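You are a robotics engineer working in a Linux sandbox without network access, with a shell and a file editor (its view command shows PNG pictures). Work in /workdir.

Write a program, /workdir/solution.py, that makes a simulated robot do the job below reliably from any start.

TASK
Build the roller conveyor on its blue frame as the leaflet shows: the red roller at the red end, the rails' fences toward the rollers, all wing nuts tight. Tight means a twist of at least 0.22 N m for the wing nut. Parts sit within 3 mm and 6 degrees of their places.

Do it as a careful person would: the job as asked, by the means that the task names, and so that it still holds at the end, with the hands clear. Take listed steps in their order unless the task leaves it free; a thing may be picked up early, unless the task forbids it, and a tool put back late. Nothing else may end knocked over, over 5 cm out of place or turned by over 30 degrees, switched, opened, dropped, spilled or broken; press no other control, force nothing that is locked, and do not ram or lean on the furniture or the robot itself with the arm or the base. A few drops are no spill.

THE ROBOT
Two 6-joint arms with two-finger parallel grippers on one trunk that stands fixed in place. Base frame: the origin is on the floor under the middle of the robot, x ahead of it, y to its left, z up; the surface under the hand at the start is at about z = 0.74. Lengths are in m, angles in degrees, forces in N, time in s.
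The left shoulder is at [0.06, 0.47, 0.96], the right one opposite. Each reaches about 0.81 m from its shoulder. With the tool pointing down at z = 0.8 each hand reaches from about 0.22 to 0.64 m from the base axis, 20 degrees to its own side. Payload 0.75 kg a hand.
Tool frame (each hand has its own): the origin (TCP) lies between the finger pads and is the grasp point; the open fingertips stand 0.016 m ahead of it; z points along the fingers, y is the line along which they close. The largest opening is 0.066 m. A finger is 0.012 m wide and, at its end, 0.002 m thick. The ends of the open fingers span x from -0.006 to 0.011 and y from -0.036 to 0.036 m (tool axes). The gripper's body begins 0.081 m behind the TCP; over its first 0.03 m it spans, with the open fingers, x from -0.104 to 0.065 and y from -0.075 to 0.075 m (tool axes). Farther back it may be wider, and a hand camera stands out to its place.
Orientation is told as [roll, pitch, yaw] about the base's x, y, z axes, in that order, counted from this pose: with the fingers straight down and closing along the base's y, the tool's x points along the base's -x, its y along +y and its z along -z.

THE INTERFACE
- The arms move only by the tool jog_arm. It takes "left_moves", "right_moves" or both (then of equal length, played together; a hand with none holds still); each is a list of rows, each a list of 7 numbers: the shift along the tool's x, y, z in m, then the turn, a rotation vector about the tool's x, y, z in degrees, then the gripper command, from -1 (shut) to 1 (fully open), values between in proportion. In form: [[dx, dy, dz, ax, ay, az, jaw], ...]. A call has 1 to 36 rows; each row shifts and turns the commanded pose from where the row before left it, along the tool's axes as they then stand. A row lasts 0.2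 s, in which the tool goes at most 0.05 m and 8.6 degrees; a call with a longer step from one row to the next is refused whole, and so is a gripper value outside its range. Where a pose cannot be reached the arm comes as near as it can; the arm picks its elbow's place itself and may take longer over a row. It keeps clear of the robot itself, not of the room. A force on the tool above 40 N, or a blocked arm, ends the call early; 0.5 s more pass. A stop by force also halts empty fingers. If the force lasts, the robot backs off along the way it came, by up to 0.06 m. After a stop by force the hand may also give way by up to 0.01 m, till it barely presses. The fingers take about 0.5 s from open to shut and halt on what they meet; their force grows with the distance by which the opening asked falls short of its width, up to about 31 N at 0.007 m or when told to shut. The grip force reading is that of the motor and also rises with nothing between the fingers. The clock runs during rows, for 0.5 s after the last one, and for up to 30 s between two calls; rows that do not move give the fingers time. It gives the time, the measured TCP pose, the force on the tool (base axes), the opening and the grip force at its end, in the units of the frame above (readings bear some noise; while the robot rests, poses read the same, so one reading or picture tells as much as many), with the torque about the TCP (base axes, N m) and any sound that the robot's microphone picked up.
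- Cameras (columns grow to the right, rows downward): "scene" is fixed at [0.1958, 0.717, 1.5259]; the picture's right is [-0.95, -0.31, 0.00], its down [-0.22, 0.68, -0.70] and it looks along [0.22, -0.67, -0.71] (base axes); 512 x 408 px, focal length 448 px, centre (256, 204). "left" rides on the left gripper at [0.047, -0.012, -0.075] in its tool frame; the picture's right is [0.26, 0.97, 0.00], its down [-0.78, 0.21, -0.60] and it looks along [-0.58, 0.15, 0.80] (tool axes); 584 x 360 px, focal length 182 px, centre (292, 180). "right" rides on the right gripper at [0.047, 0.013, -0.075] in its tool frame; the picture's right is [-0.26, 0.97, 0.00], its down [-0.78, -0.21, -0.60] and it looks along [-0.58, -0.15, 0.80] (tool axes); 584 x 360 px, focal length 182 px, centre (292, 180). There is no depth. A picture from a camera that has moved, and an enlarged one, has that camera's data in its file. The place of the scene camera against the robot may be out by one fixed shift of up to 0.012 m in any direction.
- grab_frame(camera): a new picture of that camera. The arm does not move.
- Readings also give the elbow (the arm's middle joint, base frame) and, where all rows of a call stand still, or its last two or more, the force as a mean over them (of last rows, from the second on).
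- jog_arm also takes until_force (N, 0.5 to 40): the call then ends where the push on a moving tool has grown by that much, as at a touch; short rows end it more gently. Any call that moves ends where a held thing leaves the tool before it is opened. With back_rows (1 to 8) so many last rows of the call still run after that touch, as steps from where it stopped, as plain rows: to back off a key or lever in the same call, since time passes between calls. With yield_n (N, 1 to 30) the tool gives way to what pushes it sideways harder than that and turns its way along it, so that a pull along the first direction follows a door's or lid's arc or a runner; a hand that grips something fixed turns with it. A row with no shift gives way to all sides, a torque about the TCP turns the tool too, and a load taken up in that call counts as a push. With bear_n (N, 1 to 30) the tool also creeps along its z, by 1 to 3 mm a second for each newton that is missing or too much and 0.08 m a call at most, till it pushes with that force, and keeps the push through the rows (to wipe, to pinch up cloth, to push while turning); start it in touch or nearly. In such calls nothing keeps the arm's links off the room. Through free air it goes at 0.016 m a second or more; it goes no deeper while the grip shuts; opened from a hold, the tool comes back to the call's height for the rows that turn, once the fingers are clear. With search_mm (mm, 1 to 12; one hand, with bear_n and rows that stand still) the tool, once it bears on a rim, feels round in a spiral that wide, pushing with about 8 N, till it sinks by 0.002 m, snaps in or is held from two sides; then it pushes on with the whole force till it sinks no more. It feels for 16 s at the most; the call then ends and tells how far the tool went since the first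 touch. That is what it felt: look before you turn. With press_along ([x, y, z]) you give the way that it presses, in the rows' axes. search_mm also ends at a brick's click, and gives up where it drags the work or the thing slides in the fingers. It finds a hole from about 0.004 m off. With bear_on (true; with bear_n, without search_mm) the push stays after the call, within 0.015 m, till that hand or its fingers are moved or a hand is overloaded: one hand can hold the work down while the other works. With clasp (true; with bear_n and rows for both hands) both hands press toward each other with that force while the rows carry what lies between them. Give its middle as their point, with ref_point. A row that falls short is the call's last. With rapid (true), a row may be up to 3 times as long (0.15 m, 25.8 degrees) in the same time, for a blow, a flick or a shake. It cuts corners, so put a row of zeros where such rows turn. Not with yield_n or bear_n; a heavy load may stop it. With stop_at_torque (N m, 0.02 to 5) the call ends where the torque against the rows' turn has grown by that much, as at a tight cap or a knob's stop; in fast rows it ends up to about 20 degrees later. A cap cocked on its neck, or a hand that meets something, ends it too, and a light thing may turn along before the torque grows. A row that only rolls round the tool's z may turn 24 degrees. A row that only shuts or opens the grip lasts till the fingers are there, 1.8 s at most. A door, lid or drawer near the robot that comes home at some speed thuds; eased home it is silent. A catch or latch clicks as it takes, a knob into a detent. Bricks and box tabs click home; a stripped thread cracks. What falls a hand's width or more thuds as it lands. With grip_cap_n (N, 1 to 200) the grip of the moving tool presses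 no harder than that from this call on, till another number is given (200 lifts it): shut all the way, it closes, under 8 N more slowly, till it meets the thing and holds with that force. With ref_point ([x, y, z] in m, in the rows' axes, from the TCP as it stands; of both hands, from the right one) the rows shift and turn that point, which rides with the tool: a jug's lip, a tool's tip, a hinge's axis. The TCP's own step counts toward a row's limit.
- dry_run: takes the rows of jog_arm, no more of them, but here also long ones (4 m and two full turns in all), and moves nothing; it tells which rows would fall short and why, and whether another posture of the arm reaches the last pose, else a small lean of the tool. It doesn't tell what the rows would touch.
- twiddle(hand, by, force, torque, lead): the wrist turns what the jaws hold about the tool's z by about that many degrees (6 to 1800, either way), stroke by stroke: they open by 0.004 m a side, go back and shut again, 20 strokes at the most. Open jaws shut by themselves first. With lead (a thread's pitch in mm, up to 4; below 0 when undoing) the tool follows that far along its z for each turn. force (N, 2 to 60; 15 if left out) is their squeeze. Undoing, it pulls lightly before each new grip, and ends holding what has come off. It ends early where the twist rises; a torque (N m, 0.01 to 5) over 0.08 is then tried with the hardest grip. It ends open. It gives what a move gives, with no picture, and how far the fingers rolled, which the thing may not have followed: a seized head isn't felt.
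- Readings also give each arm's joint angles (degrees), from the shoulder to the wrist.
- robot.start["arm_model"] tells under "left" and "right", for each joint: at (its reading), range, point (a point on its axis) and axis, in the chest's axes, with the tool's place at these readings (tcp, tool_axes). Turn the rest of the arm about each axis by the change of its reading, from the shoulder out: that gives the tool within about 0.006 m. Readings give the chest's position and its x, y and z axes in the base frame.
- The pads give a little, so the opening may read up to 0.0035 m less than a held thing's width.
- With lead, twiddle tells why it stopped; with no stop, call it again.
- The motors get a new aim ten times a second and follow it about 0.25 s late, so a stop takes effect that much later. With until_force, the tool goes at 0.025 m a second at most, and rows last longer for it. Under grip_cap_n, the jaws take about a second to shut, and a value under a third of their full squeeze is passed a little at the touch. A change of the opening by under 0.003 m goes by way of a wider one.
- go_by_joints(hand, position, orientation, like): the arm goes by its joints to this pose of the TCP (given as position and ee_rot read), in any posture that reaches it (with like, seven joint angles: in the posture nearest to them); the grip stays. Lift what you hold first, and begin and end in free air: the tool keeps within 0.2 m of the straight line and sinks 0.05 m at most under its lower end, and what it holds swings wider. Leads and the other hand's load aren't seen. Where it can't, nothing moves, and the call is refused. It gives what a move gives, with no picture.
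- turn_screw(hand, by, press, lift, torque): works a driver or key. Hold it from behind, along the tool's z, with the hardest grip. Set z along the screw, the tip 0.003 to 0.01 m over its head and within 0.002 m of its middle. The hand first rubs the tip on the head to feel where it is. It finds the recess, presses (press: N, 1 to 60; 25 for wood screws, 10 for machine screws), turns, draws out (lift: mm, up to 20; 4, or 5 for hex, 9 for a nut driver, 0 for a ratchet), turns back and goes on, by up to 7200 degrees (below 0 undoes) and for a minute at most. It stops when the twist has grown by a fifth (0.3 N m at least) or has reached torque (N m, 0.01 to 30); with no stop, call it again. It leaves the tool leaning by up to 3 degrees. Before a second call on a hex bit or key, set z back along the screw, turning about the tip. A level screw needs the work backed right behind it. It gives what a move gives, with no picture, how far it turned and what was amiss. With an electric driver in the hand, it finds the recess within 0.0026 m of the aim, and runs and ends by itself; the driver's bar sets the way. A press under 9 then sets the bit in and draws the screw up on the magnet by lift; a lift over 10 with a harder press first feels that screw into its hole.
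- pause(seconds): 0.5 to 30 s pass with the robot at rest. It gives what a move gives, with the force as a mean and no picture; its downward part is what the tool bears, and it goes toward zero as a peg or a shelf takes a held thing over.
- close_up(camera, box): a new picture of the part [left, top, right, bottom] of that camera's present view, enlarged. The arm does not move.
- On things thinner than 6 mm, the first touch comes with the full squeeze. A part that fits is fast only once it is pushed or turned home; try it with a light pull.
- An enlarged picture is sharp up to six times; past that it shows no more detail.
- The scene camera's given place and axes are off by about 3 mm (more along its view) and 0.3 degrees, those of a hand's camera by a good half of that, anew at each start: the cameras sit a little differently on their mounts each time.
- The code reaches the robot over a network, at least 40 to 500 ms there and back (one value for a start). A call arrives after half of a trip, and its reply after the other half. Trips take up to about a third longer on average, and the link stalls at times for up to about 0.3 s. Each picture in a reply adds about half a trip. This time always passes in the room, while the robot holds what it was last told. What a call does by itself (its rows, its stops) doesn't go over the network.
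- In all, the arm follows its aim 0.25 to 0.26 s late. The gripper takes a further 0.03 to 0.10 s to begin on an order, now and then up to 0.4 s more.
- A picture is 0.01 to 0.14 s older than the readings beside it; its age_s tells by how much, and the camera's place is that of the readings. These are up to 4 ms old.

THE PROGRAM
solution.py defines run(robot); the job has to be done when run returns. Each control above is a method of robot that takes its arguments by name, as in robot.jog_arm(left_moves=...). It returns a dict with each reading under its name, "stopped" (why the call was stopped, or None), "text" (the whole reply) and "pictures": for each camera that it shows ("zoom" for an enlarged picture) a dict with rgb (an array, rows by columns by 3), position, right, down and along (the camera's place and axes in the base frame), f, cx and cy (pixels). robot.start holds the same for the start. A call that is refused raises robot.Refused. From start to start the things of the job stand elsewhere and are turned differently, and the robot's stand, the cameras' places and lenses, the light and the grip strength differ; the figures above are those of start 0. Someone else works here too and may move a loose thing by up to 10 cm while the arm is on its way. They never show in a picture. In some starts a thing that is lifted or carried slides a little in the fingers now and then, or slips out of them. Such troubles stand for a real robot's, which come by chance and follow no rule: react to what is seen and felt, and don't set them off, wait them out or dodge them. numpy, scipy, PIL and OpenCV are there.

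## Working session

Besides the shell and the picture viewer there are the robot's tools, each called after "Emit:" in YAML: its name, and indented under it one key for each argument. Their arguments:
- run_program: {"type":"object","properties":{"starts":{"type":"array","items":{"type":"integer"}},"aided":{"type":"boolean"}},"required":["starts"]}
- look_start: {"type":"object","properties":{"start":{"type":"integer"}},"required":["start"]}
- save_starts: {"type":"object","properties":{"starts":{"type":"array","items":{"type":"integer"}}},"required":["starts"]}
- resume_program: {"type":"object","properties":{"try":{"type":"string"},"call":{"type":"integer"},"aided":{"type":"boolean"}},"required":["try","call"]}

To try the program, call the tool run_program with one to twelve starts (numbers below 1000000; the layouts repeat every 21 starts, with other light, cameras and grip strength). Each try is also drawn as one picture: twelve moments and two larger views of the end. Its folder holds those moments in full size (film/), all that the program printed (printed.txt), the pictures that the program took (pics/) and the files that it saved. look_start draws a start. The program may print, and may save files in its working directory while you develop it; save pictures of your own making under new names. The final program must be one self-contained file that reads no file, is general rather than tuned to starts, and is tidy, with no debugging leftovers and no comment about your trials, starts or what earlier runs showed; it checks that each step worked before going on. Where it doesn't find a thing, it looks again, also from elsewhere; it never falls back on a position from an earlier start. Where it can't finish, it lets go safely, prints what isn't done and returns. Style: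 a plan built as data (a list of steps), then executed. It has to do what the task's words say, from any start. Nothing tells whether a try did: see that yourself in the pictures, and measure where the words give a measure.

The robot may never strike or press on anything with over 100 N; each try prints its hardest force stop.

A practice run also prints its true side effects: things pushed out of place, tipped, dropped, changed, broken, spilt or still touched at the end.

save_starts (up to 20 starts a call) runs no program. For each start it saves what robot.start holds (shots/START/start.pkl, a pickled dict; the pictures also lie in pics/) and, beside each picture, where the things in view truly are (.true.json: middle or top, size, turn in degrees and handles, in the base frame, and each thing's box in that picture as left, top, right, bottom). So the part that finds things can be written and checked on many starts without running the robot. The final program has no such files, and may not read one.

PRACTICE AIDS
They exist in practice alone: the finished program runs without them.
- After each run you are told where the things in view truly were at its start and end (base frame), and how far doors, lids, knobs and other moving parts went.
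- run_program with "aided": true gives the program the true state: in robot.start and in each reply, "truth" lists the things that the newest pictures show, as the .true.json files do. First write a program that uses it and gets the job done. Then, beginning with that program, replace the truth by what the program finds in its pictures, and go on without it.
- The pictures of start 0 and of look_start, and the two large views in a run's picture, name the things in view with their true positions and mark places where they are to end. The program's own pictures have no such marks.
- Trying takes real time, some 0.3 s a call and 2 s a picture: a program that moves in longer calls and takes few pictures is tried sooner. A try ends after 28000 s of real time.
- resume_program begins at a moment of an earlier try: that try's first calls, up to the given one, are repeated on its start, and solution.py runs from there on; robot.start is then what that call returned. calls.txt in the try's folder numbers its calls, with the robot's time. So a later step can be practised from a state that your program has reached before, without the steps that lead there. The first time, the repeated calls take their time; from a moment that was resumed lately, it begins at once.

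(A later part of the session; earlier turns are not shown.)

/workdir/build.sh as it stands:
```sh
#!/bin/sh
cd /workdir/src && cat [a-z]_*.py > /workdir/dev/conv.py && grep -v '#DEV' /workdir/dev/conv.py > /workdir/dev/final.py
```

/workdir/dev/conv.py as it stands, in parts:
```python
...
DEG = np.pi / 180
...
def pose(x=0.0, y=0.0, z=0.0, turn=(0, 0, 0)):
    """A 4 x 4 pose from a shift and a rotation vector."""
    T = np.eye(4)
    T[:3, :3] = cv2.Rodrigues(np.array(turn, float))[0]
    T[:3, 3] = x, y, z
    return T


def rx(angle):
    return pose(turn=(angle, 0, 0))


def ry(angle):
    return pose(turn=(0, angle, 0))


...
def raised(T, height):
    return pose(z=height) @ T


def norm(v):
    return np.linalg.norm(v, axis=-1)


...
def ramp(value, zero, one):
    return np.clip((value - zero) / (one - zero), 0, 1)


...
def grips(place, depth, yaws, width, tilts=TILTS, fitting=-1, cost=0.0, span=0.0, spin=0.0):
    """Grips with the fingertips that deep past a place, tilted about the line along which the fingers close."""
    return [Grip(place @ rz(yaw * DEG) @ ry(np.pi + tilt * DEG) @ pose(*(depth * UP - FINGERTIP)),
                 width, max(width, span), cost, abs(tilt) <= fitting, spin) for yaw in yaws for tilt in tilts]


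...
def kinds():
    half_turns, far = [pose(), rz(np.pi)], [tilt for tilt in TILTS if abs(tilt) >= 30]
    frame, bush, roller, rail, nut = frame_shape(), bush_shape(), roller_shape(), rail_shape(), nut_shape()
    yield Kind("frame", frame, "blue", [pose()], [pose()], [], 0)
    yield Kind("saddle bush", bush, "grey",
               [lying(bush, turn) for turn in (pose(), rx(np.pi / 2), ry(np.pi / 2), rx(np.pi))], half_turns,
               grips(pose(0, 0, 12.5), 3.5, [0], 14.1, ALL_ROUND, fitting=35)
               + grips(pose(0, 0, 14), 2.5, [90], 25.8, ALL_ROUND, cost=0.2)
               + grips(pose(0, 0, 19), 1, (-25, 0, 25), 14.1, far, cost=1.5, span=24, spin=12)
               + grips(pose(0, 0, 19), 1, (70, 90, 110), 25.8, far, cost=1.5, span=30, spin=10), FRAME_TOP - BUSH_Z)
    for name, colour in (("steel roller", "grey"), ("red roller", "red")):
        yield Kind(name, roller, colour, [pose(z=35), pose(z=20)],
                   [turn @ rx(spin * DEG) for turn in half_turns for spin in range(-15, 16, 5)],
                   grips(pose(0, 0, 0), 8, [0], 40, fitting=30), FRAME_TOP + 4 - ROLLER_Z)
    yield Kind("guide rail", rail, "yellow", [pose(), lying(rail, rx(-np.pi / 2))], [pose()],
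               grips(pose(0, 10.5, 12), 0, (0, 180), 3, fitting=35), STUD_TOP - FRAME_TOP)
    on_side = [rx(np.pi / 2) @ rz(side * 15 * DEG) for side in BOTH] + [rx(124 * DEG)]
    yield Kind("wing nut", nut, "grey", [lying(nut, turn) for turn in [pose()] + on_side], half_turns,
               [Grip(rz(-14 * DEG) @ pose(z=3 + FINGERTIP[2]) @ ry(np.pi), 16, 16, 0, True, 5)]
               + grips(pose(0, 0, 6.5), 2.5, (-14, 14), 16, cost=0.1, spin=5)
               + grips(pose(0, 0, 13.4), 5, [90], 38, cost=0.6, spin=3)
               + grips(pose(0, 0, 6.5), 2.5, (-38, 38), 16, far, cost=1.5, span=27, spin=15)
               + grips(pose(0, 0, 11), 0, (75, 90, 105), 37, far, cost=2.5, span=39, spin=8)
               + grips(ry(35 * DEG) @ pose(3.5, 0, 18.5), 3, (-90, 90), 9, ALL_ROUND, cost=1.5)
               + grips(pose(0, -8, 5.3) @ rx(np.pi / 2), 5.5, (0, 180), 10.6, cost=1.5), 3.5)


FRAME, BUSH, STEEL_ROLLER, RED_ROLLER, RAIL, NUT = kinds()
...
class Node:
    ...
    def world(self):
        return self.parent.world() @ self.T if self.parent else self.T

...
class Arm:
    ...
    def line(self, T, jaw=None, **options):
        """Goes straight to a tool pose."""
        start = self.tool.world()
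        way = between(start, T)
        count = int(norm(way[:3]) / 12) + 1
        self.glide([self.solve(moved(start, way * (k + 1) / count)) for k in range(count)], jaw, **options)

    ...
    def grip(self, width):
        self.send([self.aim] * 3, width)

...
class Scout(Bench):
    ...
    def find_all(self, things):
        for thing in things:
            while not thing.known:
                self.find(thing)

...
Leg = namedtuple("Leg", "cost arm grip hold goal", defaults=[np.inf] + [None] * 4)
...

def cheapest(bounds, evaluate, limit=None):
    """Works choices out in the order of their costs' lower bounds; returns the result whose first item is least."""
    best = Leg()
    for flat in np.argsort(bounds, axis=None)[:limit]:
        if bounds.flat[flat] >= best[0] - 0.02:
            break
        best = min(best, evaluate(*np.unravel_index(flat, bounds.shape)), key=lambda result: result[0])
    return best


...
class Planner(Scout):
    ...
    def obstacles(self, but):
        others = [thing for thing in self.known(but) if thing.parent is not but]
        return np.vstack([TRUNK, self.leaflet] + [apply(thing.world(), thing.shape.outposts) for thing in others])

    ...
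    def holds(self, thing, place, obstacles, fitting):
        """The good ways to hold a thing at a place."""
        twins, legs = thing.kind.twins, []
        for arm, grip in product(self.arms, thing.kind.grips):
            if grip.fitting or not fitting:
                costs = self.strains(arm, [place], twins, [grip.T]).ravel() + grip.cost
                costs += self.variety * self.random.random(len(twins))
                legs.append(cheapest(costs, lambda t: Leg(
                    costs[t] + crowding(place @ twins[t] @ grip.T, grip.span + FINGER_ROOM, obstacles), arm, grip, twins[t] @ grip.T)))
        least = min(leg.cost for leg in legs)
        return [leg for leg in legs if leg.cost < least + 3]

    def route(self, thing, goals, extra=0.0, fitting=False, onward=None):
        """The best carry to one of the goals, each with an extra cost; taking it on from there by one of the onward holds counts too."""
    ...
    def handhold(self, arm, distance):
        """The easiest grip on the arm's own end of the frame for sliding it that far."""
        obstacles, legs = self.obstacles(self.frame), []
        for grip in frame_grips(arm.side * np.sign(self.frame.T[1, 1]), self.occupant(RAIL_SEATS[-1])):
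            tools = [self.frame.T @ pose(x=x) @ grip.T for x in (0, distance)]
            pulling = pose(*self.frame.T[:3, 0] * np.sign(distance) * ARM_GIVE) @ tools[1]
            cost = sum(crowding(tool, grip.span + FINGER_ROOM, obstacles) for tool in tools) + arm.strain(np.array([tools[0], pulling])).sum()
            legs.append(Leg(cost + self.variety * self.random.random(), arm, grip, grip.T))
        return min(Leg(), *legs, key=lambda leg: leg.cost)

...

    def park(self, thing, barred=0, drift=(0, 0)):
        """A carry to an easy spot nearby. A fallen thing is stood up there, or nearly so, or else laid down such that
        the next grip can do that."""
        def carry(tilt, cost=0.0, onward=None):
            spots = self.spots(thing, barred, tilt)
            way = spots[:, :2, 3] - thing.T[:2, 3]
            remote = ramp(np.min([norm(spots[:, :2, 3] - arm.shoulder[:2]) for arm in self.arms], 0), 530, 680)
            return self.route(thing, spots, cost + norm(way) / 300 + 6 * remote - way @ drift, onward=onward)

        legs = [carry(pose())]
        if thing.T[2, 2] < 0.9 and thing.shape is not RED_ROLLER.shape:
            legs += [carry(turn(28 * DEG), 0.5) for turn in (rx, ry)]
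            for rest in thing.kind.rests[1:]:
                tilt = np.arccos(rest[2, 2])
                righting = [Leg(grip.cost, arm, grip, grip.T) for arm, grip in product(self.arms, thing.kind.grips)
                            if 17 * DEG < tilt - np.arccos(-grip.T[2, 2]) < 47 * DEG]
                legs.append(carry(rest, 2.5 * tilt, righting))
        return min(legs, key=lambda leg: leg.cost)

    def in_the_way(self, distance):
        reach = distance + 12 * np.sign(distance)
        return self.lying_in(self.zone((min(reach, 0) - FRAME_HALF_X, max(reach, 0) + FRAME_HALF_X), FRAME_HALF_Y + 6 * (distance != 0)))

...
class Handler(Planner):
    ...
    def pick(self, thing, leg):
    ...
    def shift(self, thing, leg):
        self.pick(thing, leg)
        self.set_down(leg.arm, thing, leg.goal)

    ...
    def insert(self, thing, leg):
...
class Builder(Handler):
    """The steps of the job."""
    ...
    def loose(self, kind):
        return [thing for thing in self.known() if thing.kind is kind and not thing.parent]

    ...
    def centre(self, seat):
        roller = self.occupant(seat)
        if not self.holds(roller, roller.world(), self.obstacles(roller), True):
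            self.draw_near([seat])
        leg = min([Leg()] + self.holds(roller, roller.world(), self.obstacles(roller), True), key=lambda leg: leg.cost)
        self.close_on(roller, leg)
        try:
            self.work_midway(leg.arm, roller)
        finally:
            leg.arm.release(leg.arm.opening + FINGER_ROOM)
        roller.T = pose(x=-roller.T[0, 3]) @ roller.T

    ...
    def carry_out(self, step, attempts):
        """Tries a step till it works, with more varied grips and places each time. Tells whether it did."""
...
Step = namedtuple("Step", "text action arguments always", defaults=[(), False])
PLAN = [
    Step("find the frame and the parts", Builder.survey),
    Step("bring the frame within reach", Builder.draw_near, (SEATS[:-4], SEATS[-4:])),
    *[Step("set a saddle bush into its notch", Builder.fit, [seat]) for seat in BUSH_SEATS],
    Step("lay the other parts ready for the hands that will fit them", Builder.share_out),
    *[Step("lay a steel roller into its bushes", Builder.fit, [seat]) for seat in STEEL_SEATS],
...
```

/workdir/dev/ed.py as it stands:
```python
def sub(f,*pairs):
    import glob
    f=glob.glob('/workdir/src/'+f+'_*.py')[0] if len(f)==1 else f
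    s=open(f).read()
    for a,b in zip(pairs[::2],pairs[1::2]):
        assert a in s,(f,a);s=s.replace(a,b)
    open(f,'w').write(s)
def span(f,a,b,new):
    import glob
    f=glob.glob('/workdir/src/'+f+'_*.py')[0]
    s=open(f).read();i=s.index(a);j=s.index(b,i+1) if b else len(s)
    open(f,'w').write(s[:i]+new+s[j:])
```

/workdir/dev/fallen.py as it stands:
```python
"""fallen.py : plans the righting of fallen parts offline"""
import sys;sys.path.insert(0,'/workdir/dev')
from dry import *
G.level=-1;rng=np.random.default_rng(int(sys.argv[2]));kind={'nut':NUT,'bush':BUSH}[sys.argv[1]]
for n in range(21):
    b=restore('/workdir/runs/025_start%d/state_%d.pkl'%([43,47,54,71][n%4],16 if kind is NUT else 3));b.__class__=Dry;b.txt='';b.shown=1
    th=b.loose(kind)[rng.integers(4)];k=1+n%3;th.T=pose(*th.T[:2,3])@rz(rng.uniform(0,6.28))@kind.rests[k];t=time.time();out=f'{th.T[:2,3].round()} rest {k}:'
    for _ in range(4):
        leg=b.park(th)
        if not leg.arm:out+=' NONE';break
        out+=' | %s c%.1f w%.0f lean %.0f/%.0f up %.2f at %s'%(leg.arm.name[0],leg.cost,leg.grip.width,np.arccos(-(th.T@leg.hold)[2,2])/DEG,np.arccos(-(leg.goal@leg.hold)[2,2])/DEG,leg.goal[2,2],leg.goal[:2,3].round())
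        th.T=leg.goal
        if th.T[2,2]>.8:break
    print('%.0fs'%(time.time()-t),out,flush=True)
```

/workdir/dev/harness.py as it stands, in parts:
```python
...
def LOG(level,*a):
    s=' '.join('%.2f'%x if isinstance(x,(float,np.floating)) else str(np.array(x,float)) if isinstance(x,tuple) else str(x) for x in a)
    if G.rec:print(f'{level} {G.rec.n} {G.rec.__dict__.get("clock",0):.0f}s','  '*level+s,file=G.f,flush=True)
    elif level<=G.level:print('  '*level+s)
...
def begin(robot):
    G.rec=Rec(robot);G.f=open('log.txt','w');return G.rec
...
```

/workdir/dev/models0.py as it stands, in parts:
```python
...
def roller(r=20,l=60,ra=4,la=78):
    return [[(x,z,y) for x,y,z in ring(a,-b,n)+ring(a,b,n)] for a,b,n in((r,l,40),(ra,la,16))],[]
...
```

```bash
cd /workdir && export OMP_NUM_THREADS=1 OPENBLAS_NUM_THREADS=1; cat > /tmp/e.py <<'E'
import sys,re;sys.path.insert(0,'/workdir/dev')
from ed import *
span('h','    def park(','    def in_the_way','''    def park(self, thing, barred=0, drift=(0, 0)):
        """A carry to an easy spot nearby. A fallen thing is stood up there, or nearly so, or else laid down such that
        the next grip can do that."""
        def carry(tilt):
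            spots, angle = self.spots(thing, barred, tilt), np.arccos(tilt[2, 2])
            way = spots[:, :2, 3] - thing.T[:2, 3]
            remote = ramp(np.min([norm(spots[:, :2, 3] - arm.shoulder[:2]) for arm in self.arms], 0), 530, 680)
            righting = [Leg(grip.cost, arm, grip, grip.T) for arm, grip in product(self.arms, thing.kind.grips)
                        if 27 * DEG < angle - np.arccos(-grip.T[2, 2]) < 47 * DEG] if angle > 45 * DEG else None
            return self.route(thing, spots, angle + norm(way) / 300 + 6 * remote - way @ drift, onward=righting)

        if thing.T[2, 2] > 0.9 or thing.shape is RED_ROLLER.shape:
            return carry(pose())
        rests = thing.kind.rests
        for tilts in ([pose(), rx(28 * DEG), rx(-28 * DEG), ry(28 * DEG)], rests[1:3], rests[3:]):
            leg = best_of(map(carry, tilts))
            if leg.arm:
                break
        return leg

''')
sub('h','''def cheapest(''','''def best_of(legs):
    return min([Leg(), *legs], key=lambda leg: leg.cost)


def cheapest(''','''        return min(Leg(), *legs, key=lambda leg: leg.cost)''','''        return best_of(legs)''',
'''        least = min(leg.cost for leg in legs)
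''','''        least = best_of(legs).cost
''')
sub('j','min([Leg()] + self.holds(roller, roller.world(), self.obstacles(roller), True), key=lambda leg: leg.cost)','best_of(self.holds(roller, roller.world(), self.obstacles(roller), True))')
E
python /tmp/e.py; ./build.sh;  (python dev/fallen.py nut 0 > /tmp/d1.txt 2>&1 & python dev/fallen.py bush 0 > /tmp/d2.txt 2>&1; wait); cat /tmp/d1.txt /tmp/d2.txt | sed 's/at \[[^]]*\]//g;s/lean //g' | grep -E "rest 3|NONE|309"
```

```text
2s [408. 167.] rest 3: | l c8.2 w11 39/5 up 0.00  | l c4.6 w9 33/34 up 0.88 
4s [ 309. -254.] rest 2: | r c6.0 w11 0/0 up 0.00  | r c4.6 w9 20/43 up 0.88 
2s [428. 166.] rest 3: | l c7.9 w11 37/0 up 0.00  | l c5.1 w9 33/34 up 0.88 
1s [353. 275.] rest 3: NONE
2s [ 492. -135.] rest 3: | r c7.6 w11 37/0 up 0.00  | r c4.6 w9 33/34 up 0.88 
2s [408. 167.] rest 3: | l c9.4 w11 47/20 up 0.00  | l c4.6 w9 33/34 up 0.88 
1s [428. 166.] rest 3: NONE
2s [534. 220.] rest 3: | l c7.4 w11 35/5 up 0.00  | l c4.7 w9 33/34 up 0.88 
1s [ 461. -337.] rest 3: | r c8.1 w14 45/45 up 0.00  | r c2.8 w14 40/22 up 0.88 
2s [ 441. -328.] rest 3: | r c8.9 w26 45/45 up 0.00  | r c3.1 w26 25/37 up 0.88 
2s [ 437. -264.] rest 3: | r c8.7 w14 45/45 up 0.00  | r c2.9 w14 40/22 up 0.88 
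0s [ 644. -250.] rest 2: NONE
3s [ 468. -175.] rest 3: | r c5.6 w14 0/0 up -1.00  | r c8.7 w26 45/45 up 0.00  | r c3.1 w26 40/22 up 0.88 
4s [ 461. -337.] rest 3: | r c8.4 w26 45/45 up 0.00  | r c3.0 w26 40/22 up 0.88 
4s [ 441. -328.] rest 3: | r c8.7 w14 45/45 up 0.00  | r c2.9 w14 40/22 up 0.88 
4s [ 629. -196.] rest 3: | r c7.4 w26 25/25 up -1.00  | r c8.4 w14 45/45 up 0.00  | r c2.8 w14 25/37 up 0.88 
```

```bash
cd /workdir && export OMP_NUM_THREADS=1 OPENBLAS_NUM_THREADS=1; cat > /tmp/e.py <<'E'
import sys,re;sys.path.insert(0,'/workdir/dev')
from ed import *
sub('b','''               + grips(pose(0, -8, 5.3)''','''               + grips(ry(35 * DEG) @ pose(3.5, 0, 17), 1, (-90, 90), 9, (-105, -90, 90, 105), cost=2.5)
               + grips(pose(0, -8, 5.3)''')
E
python /tmp/e.py; ./build.sh; python dev/fallen.py nut 0 | sed 's/at \[[^]]*\]//g;s/lean //g' | grep -E "rest 3|NONE"
cat > dev/droptest.py <<'E'
import os;os.environ['OMP_NUM_THREADS']=os.environ['OPENBLAS_NUM_THREADS']='1'
import sys;sys.path.insert(0,'/workdir/dev')
from harness import *
import conv
def drop(b,kind,k):
    th=sorted(b.loose(kind),key=lambda t:norm(t.T[:2,3]-b.arms[0].shoulder[:2]))[k]
    leg=best_of(b.holds(th,th.T,b.obstacles(th),False));b.pick(th,leg);arm=leg.arm
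    arm.line(raised(arm.tool.world(),45)@rx(15*DEG))
    arm.grip(30);arm.grip(0)
def stand(b,kind):
    b.find_all(b.things)
    for _ in range(5):
        F=[t for t in b.loose(kind) if t.T[2,2]<.9]
        LOG(0,'FALLEN',[t.T[2,:3] for t in F])
        if not F:return
        b.shift(F[0],b.park(F[0]))
def run(robot):
    b=Builder(begin(robot));PLAN[1:]=[]
    for k in range(4):
        for kind in (NUT,BUSH,NUT):PLAN.extend([Step('drop',drop,(kind,k)),Step('stand '+kind.name,stand,(kind,))])
    import contextlib
    with contextlib.redirect_stdout(io.StringIO()):R=[b.carry_out(s,8) for s in PLAN if not os.path.exists('/workdir/STOP')]
    print(np.int32(R))
E
./snap.sh dev/droptest.py
```

```text
2s [408. 167.] rest 3: | l c8.2 w11 39/5 up 0.00  | l c4.6 w9 33/34 up 0.88 
2s [428. 166.] rest 3: | l c7.5 w11 35/5 up 0.00  | l c5.2 w9 33/34 up 0.88 
1s [353. 275.] rest 3: NONE
2s [ 492. -135.] rest 3: | r c7.6 w11 37/0 up 0.00  | r c4.6 w9 33/34 up 0.88 
2s [408. 167.] rest 3: | l c8.7 w9 23/14 up 0.00  | l c4.6 w9 33/34 up 0.88 
1s [428. 166.] rest 3: NONE
2s [534. 220.] rest 3: | l c7.4 w11 35/5 up 0.00  | l c4.7 w9 33/34 up 0.88 
/workdir/snap/23_011006
```

Emit:
run_program:
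  starts: [44,46,52,59]
  aided: true

```text
start 44: the program crashed; ended at 144 s after 110 calls; force stops 0; side effects: none; picture: runs/027_start44/film.png
truly, at the start (base frame, m): saddle bush middle [0.297, -0.15, 0.754], turned -104.0 degrees; saddle bush middle [0.604, -0.251, 0.754], turned -120.0 degrees; saddle bush middle [0.484, -0.296, 0.754], turned 52.0 degrees; saddle bush middle [0.353, -0.292, 0.754], turned -49.0 degrees; saddle bush middle [0.381, -0.169, 0.754], turned 122.0 degrees; saddle bush middle [0.655, -0.037, 0.754], turned -24.0 degrees; saddle bush middle [0.432, -0.223, 0.754], turned 13.0 degrees; saddle bush middle [0.286, -0.109, 0.754], turned -17.0 degrees; steel roller middle [0.335, 0.355, 0.775], turned -1.0 degrees; steel roller middle [0.551, 0.351, 0.775], turned -1.0 degrees; steel roller middle [0.479, 0.352, 0.775], turned -1.0 degrees; brake roller middle [0.407, 0.353, 0.775], turned -1.0 degrees; guide rail middle [0.375, 0.094, 0.755], turned -87.0 degrees; guide rail middle [0.308, 0.091, 0.755], turned -90.0 degrees; wing nut middle [0.317, -0.211, 0.75], turned 100.0 degrees; wing nut middle [0.457, -0.174, 0.75], turned -154.0 degrees
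truly, at the end (base frame, m): saddle bush middle [0.604, -0.251, 0.754], turned -120.0 degrees; saddle bush middle [0.353, -0.292, 0.754], turned -49.0 degrees; saddle bush middle [0.381, -0.169, 0.754], turned 122.0 degrees; saddle bush middle [0.655, -0.037, 0.754], turned -24.0 degrees; saddle bush middle [0.432, -0.223, 0.754], turned 13.0 degrees; steel roller middle [0.335, 0.355, 0.775], turned -1.0 degrees; steel roller middle [0.551, 0.351, 0.775], turned -1.0 degrees; steel roller middle [0.479, 0.352, 0.775], turned -1.0 degrees; brake roller middle [0.407, 0.353, 0.775], turned -1.0 degrees; guide rail middle [0.375, 0.094, 0.755], turned -87.0 degrees; guide rail middle [0.308, 0.091, 0.755], turned -90.0 degrees; wing nut middle [0.317, -0.211, 0.75], turned 100.0 degrees; wing nut middle [0.457, -0.174, 0.75], turned -154.0 degrees; wing nut middle [0.513, -0.229, 0.75], turned 8.0 degrees; wing nut middle [0.563, -0.169, 0.75], turned -113.0 degrees; conveyor frame middle [0.51, 0.07, 0.779], turned -90.0 degrees
Traceback (most recent call last):
  File "solution.py", line 22, in run
    with contextlib.redirect_stdout(io.StringIO()):R=[b.carry_out(s,8) for s in PLAN if not os.path.exists('/workdir/STOP')]
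                                                      ~~~~~~~~~~~^^^^^
  File "/workdir/snap/23_011006/conv.py", line 1820, in carry_out
    step.action(self, *step.arguments)
    ~~~~~~~~~~~^^^^^^^^^^^^^^^^^^^^^^^
  File "solution.py", line 7, in drop
    leg=best_of(b.holds(th,th.T,b.obstacles(th),False));b.pick(th,leg);arm=leg.arm
                                                        ~~~~~~^^^^^^^^
  File "/workdir/snap/23_011006/conv.py", line 1436, in pick
    LOG(0, 'pick', thing.kind.name, thing.world()[:3, 3].round(), leg.arm and (leg.arm.name + ' cost %.2f lean %.0f w %.0f to %s' % (leg.cost, np.arccos(-(thing.world() @ leg.hold)[2, 2]) / DEG, leg.grip.width, leg.goal[:3, 3].round())))  #DEV
                                                                                                                                                                                                                   ~~~~~~~~^^^^^^^
TypeError: 'NoneType' object is not subscriptable

start 46: the program crashed; ended at 200 s after 128 calls; force stops 0; side effects: none; picture: runs/027_start46/film.png
truly, at the start (base frame, m): saddle bush middle [0.41, -0.213, 0.754], turned 94.0 degrees; saddle bush middle [0.528, -0.113, 0.754], turned -174.0 degrees; saddle bush middle [0.534, -0.176, 0.754], turned -120.0 degrees; saddle bush middle [0.363, -0.176, 0.754], turned -48.0 degrees; saddle bush middle [0.643, -0.33, 0.754], turned 94.0 degrees; saddle bush middle [0.414, -0.276, 0.754], turned -169.0 degrees; saddle bush middle [0.357, -0.228, 0.754], turned -173.0 degrees; saddle bush middle [0.287, -0.144, 0.754], turned -27.0 degrees; steel roller middle [0.392, 0.379, 0.775], turned -2.0 degrees; steel roller middle [0.608, 0.371, 0.775], turned -2.0 degrees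; steel roller middle [0.536, 0.374, 0.775], turned -2.0 degrees; brake roller middle [0.464, 0.376, 0.775], turned -2.0 degrees; guide rail middle [0.379, 0.053, 0.755], turned -89.0 degrees; guide rail middle [0.327, 0.056, 0.755], turned 90.0 degrees; wing nut middle [0.461, -0.181, 0.75], turned 3.0 degrees; wing nut middle [0.413, -0.162, 0.75], turned -86.0 degrees
truly, at the end (base frame, m): saddle bush middle [0.41, -0.213, 0.754], turned 94.0 degrees; saddle bush middle [0.528, -0.113, 0.754], turned -174.0 degrees; saddle bush middle [0.534, -0.176, 0.754], turned -120.0 degrees; saddle bush middle [0.363, -0.176, 0.754], turned -48.0 degrees; saddle bush middle [0.643, -0.33, 0.754], turned 94.0 degrees; saddle bush middle [0.414, -0.276, 0.754], turned -169.0 degrees; saddle bush middle [0.357, -0.228, 0.754], turned -173.0 degrees; saddle bush middle [0.287, -0.144, 0.754], turned -27.0 degrees; steel roller middle [0.392, 0.379, 0.775], turned -2.0 degrees; steel roller middle [0.608, 0.371, 0.775], turned -2.0 degrees; steel roller middle [0.536, 0.374, 0.775], turned -2.0 degrees; brake roller middle [0.464, 0.376, 0.775], turned -2.0 degrees; guide rail middle [0.379, 0.053, 0.755], turned -89.0 degrees; guide rail middle [0.327, 0.056, 0.755], turned 90.0 degrees; wing nut middle [0.461, -0.181, 0.75], turned 3.0 degrees; wing nut middle [0.413, -0.162, 0.75], turned -86.0 degrees
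Traceback (most recent call last):
  File "solution.py", line 22, in run
    with contextlib.redirect_stdout(io.StringIO()):R=[b.carry_out(s,8) for s in PLAN if not os.path.exists('/workdir/STOP')]
                                                      ~~~~~~~~~~~^^^^^
  File "/workdir/snap/23_011006/conv.py", line 1820, in carry_out
    step.action(self, *step.arguments)
    ~~~~~~~~~~~^^^^^^^^^^^^^^^^^^^^^^^
  File "solution.py", line 7, in drop
    leg=best_of(b.holds(th,th.T,b.obstacles(th),False));b.pick(th,leg);arm=leg.arm
                                                        ~~~~~~^^^^^^^^
  File "/workdir/snap/23_011006/conv.py", line 1436, in pick
    LOG(0, 'pick', thing.kind.name, thing.world()[:3, 3].round(), leg.arm and (leg.arm.name + ' cost %.2f lean %.0f w %.0f to %s' % (leg.cost, np.arccos(-(thing.world() @ leg.hold)[2, 2]) / DEG, leg.grip.width, leg.goal[:3, 3].round())))  #DEV
                                                                                                                                                                                                                   ~~~~~~~~^^^^^^^
TypeError: 'NoneType' object is not subscriptable

start 52: the program crashed; ended at 153 s after 114 calls; force stops 0; side effects: none; picture: runs/027_start52/film.png
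truly, at the start (base frame, m): saddle bush middle [0.326, -0.288, 0.754], turned -133.0 degrees; saddle bush middle [0.4, -0.255, 0.754], turned 122.0 degrees; saddle bush middle [0.444, -0.302, 0.754], turned 114.0 degrees; saddle bush middle [0.416, -0.348, 0.754], turned -24.0 degrees; saddle bush middle [0.629, -0.073, 0.754], turned -109.0 degrees; saddle bush middle [0.397, -0.406, 0.754], turned 6.0 degrees; saddle bush middle [0.561, -0.353, 0.754], turned 16.0 degrees; saddle bush middle [0.326, -0.352, 0.754], turned -128.0 degrees; steel roller middle [0.378, 0.246, 0.775], turned 22.0 degrees; steel roller middle [0.578, 0.328, 0.775], turned 22.0 degrees; steel roller middle [0.511, 0.301, 0.775], turned 22.0 degrees; brake roller middle [0.444, 0.274, 0.775], turned 22.0 degrees; guide rail middle [0.36, -0.039, 0.755], turned -93.0 degrees; guide rail middle [0.294, -0.048, 0.755], turned -89.0 degrees; wing nut middle [0.292, -0.397, 0.75], turned -177.0 degrees; wing nut middle [0.545, -0.299, 0.75], turned 130.0 degrees
truly, at the end (base frame, m): saddle bush middle [0.326, -0.288, 0.754], turned -133.0 degrees; saddle bush middle [0.4, -0.255, 0.754], turned 122.0 degrees; saddle bush middle [0.444, -0.302, 0.754], turned 114.0 degrees; saddle bush middle [0.416, -0.348, 0.754], turned -24.0 degrees; saddle bush middle [0.629, -0.073, 0.754], turned -109.0 degrees; saddle bush middle [0.397, -0.406, 0.754], turned 6.0 degrees; saddle bush middle [0.561, -0.353, 0.754], turned 16.0 degrees; saddle bush middle [0.326, -0.352, 0.754], turned -128.0 degrees; steel roller middle [0.378, 0.246, 0.775], turned 22.0 degrees; steel roller middle [0.578, 0.328, 0.775], turned 22.0 degrees; steel roller middle [0.511, 0.301, 0.775], turned 22.0 degrees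; brake roller middle [0.444, 0.274, 0.775], turned 22.0 degrees; guide rail middle [0.36, -0.039, 0.755], turned -93.0 degrees; guide rail middle [0.294, -0.048, 0.755], turned -89.0 degrees; wing nut middle [0.292, -0.397, 0.75], turned -177.0 degrees; wing nut middle [0.545, -0.299, 0.75], turned 130.0 degrees
Traceback (most recent call last):
  File "solution.py", line 22, in run
    with contextlib.redirect_stdout(io.StringIO()):R=[b.carry_out(s,8) for s in PLAN if not os.path.exists('/workdir/STOP')]
                                                      ~~~~~~~~~~~^^^^^
  File "/workdir/snap/23_011006/conv.py", line 1820, in carry_out
    step.action(self, *step.arguments)
    ~~~~~~~~~~~^^^^^^^^^^^^^^^^^^^^^^^
  File "solution.py", line 7, in drop
    leg=best_of(b.holds(th,th.T,b.obstacles(th),False));b.pick(th,leg);arm=leg.arm
                                                        ~~~~~~^^^^^^^^
  File "/workdir/snap/23_011006/conv.py", line 1436, in pick
    LOG(0, 'pick', thing.kind.name, thing.world()[:3, 3].round(), leg.arm and (leg.arm.name + ' cost %.2f lean %.0f w %.0f to %s' % (leg.cost, np.arccos(-(thing.world() @ leg.hold)[2, 2]) / DEG, leg.grip.width, leg.goal[:3, 3].round())))  #DEV
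                                                                                                                                                                                                                   ~~~~~~~~^^^^^^^
TypeError: 'NoneType' object is not subscriptable

start 59: the program crashed; ended at 154 s after 109 calls; force stops 0; side effects: none; picture: runs/027_start59/film.png
truly, at the start (base frame, m): saddle bush middle [0.302, -0.247, 0.754], turned -47.0 degrees; saddle bush middle [0.675, -0.209, 0.754], turned -14.0 degrees; saddle bush middle [0.349, -0.137, 0.754], turned 10.0 degrees; saddle bush middle [0.476, -0.272, 0.754], turned 62.0 degrees; saddle bush middle [0.416, -0.162, 0.754], turned 19.0 degrees; saddle bush middle [0.298, -0.135, 0.754], turned -2.0 degrees; saddle bush middle [0.626, -0.236, 0.754], turned -161.0 degrees; steel roller middle [0.322, 0.429, 0.775], turned -2.0 degrees; steel roller middle [0.538, 0.421, 0.775], turned -2.0 degrees; steel roller middle [0.466, 0.424, 0.775], turned -2.0 degrees; brake roller middle [0.394, 0.426, 0.775], turned -2.0 degrees; guide rail middle [0.362, 0.07, 0.755], turned -89.0 degrees; guide rail middle [0.289, 0.075, 0.755], turned -86.0 degrees; wing nut middle [0.503, -0.158, 0.75], turned 7.0 degrees; wing nut middle [0.421, -0.107, 0.75], turned 144.0 degrees; wing nut middle [0.574, -0.133, 0.75], turned -2.0 degrees
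truly, at the end (base frame, m): saddle bush middle [0.302, -0.247, 0.754], turned -47.0 degrees; saddle bush middle [0.675, -0.209, 0.754], turned -14.0 degrees; saddle bush middle [0.53, -0.201, 0.754], turned -159.0 degrees; saddle bush middle [0.349, -0.137, 0.754], turned 10.0 degrees; saddle bush middle [0.476, -0.272, 0.754], turned 62.0 degrees; saddle bush middle [0.416, -0.162, 0.754], turned 19.0 degrees; saddle bush middle [0.626, -0.236, 0.754], turned -161.0 degrees; steel roller middle [0.322, 0.429, 0.775], turned -2.0 degrees; steel roller middle [0.538, 0.421, 0.775], turned -2.0 degrees; steel roller middle [0.466, 0.424, 0.775], turned -2.0 degrees; brake roller middle [0.394, 0.426, 0.775], turned -2.0 degrees; guide rail middle [0.362, 0.07, 0.755], turned -89.0 degrees; guide rail middle [0.289, 0.075, 0.755], turned -86.0 degrees; wing nut middle [0.503, -0.158, 0.75], turned 7.0 degrees; wing nut middle [0.421, -0.107, 0.75], turned 144.0 degrees; wing nut middle [0.574, -0.133, 0.75], turned -2.0 degrees
Traceback (most recent call last):
  File "solution.py", line 22, in run
    with contextlib.redirect_stdout(io.StringIO()):R=[b.carry_out(s,8) for s in PLAN if not os.path.exists('/workdir/STOP')]
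                                                      ~~~~~~~~~~~^^^^^
  File "/workdir/snap/23_011006/conv.py", line 1820, in carry_out
    step.action(self, *step.arguments)
    ~~~~~~~~~~~^^^^^^^^^^^^^^^^^^^^^^^
  File "solution.py", line 7, in drop
    leg=best_of(b.holds(th,th.T,b.obstacles(th),False));b.pick(th,leg);arm=leg.arm
                                                        ~~~~~~^^^^^^^^
  File "/workdir/snap/23_011006/conv.py", line 1436, in pick
    LOG(0, 'pick', thing.kind.name, thing.world()[:3, 3].round(), leg.arm and (leg.arm.name + ' cost %.2f lean %.0f w %.0f to %s' % (leg.cost, np.arccos(-(thing.world() @ leg.hold)[2, 2]) / DEG, leg.grip.width, leg.goal[:3, 3].round())))  #DEV
                                                                                                                                                                                                                   ~~~~~~~~^^^^^^^
TypeError: 'NoneType' object is not subscriptable
```

```bash
cd /workdir && ls && cat build.sh snap.sh && cat dev/droptest.py && wc -l src/*.py dev/final.py && ls runs | tail -20
```

```text
build.sh
dev
lg.sh
mkres.sh
mont.py
pics
runs
shots
snap
snap.sh
solution.py
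src
start0
stats.py
tr.sh
#!/bin/sh
cd /workdir/src && cat [a-z]_*.py > /workdir/dev/conv.py && grep -v '#DEV' /workdir/dev/conv.py > /workdir/dev/final.py
#!/bin/sh
# snap.sh [wrapper] : freezes the dev code in a new folder and makes solution.py use it
cd /workdir && ./build.sh && d=/workdir/snap/$(date +%d_%H%M%S) && mkdir -p $d && cp dev/conv.py dev/harness.py dev/rec.py $d && sed "s#/workdir/dev#$d#" ${1:-dev/whole.py} > solution.py && echo $d
import os;os.environ['OMP_NUM_THREADS']=os.environ['OPENBLAS_NUM_THREADS']='1'
import sys;sys.path.insert(0,'/workdir/dev')
from harness import *
import conv
def drop(b,kind,k):
    th=sorted(b.loose(kind),key=lambda t:norm(t.T[:2,3]-b.arms[0].shoulder[:2]))[k]
    leg=best_of(b.holds(th,th.T,b.obstacles(th),False));b.pick(th,leg);arm=leg.arm
    arm.line(raised(arm.tool.world(),45)@rx(15*DEG))
    arm.grip(30);arm.grip(0)
def stand(b,kind):
    b.find_all(b.things)
    for _ in range(5):
        F=[t for t in b.loose(kind) if t.T[2,2]<.9]
        LOG(0,'FALLEN',[t.T[2,:3] for t in F])
        if not F:return
        b.shift(F[0],b.park(F[0]))
def run(robot):
    b=Builder(begin(robot));PLAN[1:]=[]
    for k in range(4):
        for kind in (NUT,BUSH,NUT):PLAN.extend([Step('drop',drop,(kind,k)),Step('stand '+kind.name,stand,(kind,))])
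    import contextlib
    with contextlib.redirect_stdout(io.StringIO()):R=[b.carry_out(s,8) for s in PLAN if not os.path.exists('/workdir/STOP')]
    print(np.int32(R))
   223 src/a_geometry.py
    87 src/b_parts.py
    75 src/c_belief.py
   209 src/d_arm.py
   195 src/e_vision.py
   260 src/f_bench.py
   157 src/g_moves.py
   176 src/h_plan.py
   282 src/i_hands.py
   192 src/j_job.py
  1831 dev/final.py
  3687 total
024_start37
024_start40
024_start50
025_start43
025_start44
025_start46
025_start47
025_start52
025_start53
025_start54
025_start57
025_start58
025_start59
025_start60
025_start71
026_start71
027_start44
027_start46
027_start52
027_start59
```

```bash
cd /workdir; cat dev/harness.py; cat dev/whole.py
```

```text
"""dev only: logging hooks, state snapshots"""
import os,sys,pickle,builtins,time,io
import numpy as np,cv2
cv2.setNumThreads(1)
import conv
from conv import *
from rec import Rec
np.set_printoptions(precision=2,suppress=True,linewidth=250)
class G:rec=None;f=None;level=0
def LOG(level,*a):
    s=' '.join('%.2f'%x if isinstance(x,(float,np.floating)) else str(np.array(x,float)) if isinstance(x,tuple) else str(x) for x in a)
    if G.rec:print(f'{level} {G.rec.n} {G.rec.__dict__.get("clock",0):.0f}s','  '*level+s,file=G.f,flush=True)
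    elif level<=G.level:print('  '*level+s)
SHAPES={k.name:k.shape for k in KIT};SHAPES.update(f0=FINGERS[0],f1=FINGERS[1])
def sname(s):return next(k for k,v in SHAPES.items() if v is s)
def NOTE(_kind,**kw):
    if 'blockers' in kw:kw['blockers']=[(sname(s),T) for s,T in kw['blockers']]
    if G.rec:G.rec.put((_kind,G.rec.n,kw,None))
def SEEN(b,arm,node,expected,cov,seen):
    d=between(expected,seen.T);n=sname(node.shape)
    LOG(1,'see',n,'q',float(seen.quality),'sh',float(seen.share),'chi %.0f'%(d@np.linalg.solve(cov,d)),d[:3].round(1),(d[3:]/DEG).round(1))
    NOTE('fit',tag=n,kind=n,T=seen.T,T0=expected,quality=seen.quality,blockers=b.blockers(arm,node,*[t for t in b.known() if t.parent is node]),held=node.parent is arm.tool)
builtins.LOG,builtins.NOTE,builtins.SEEN=LOG,NOTE,SEEN
def ids():return {**{'k'+k.name:k for k in KIT},'kFR':FRAME,**{'s'+k:v for k,v in SHAPES.items()}}
def save(obj,name):
    rev={id(v):k for k,v in ids().items()}
    class P(pickle.Pickler):
        def persistent_id(s,o):return 'robot' if isinstance(o,Rec) else rev.get(id(o))
    with open(name,'wb') as f:P(f).dump(obj)
def restore(name):
    class U(pickle.Unpickler):
        def persistent_load(s,k):return G.rec if k=='robot' else ids()[k]
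    b=U(open(name,'rb')).load();b.fingers=[f for a in b.arms for f in a.fingers];return b
def begin(robot):
    G.rec=Rec(robot);G.f=open('log.txt','w');return G.rec
def SAVE(b,tag):
    if G.rec:save(b,f'state_{tag}.pkl');LOG(0,'STATE',tag,time.strftime('%T'))
builtins.SAVE=SAVE
def SAVE(b,tag):
    if G.rec:save(b,f'state_{tag}.pkl' if tag!='held' else f'state_held{G.rec.n}.pkl');LOG(0,'STATE',tag,time.strftime('%T'))
builtins.SAVE=SAVE
def steps(b,first=0,last=99,attempts=6):
    try:
        for k,step in list(enumerate(PLAN))[first:last]:
            if os.path.exists('/workdir/STOP') or os.path.exists('STOP'):print('stopped at',k);return
            if not b.carry_out(step,attempts):print('gave up at',k,step.text);return
    finally:
        SAVE(b,'end');import resource;r=resource.getrusage(resource.RUSAGE_SELF);print('cpu %.0f s, %.0f MB'%(r.ru_utime,r.ru_maxrss/1024))
import os;os.environ['OMP_NUM_THREADS']=os.environ['OPENBLAS_NUM_THREADS']='1'
import sys;sys.path.insert(0,'/workdir/dev')
from harness import *
def run(robot):
    steps(Builder(begin(robot)))
```

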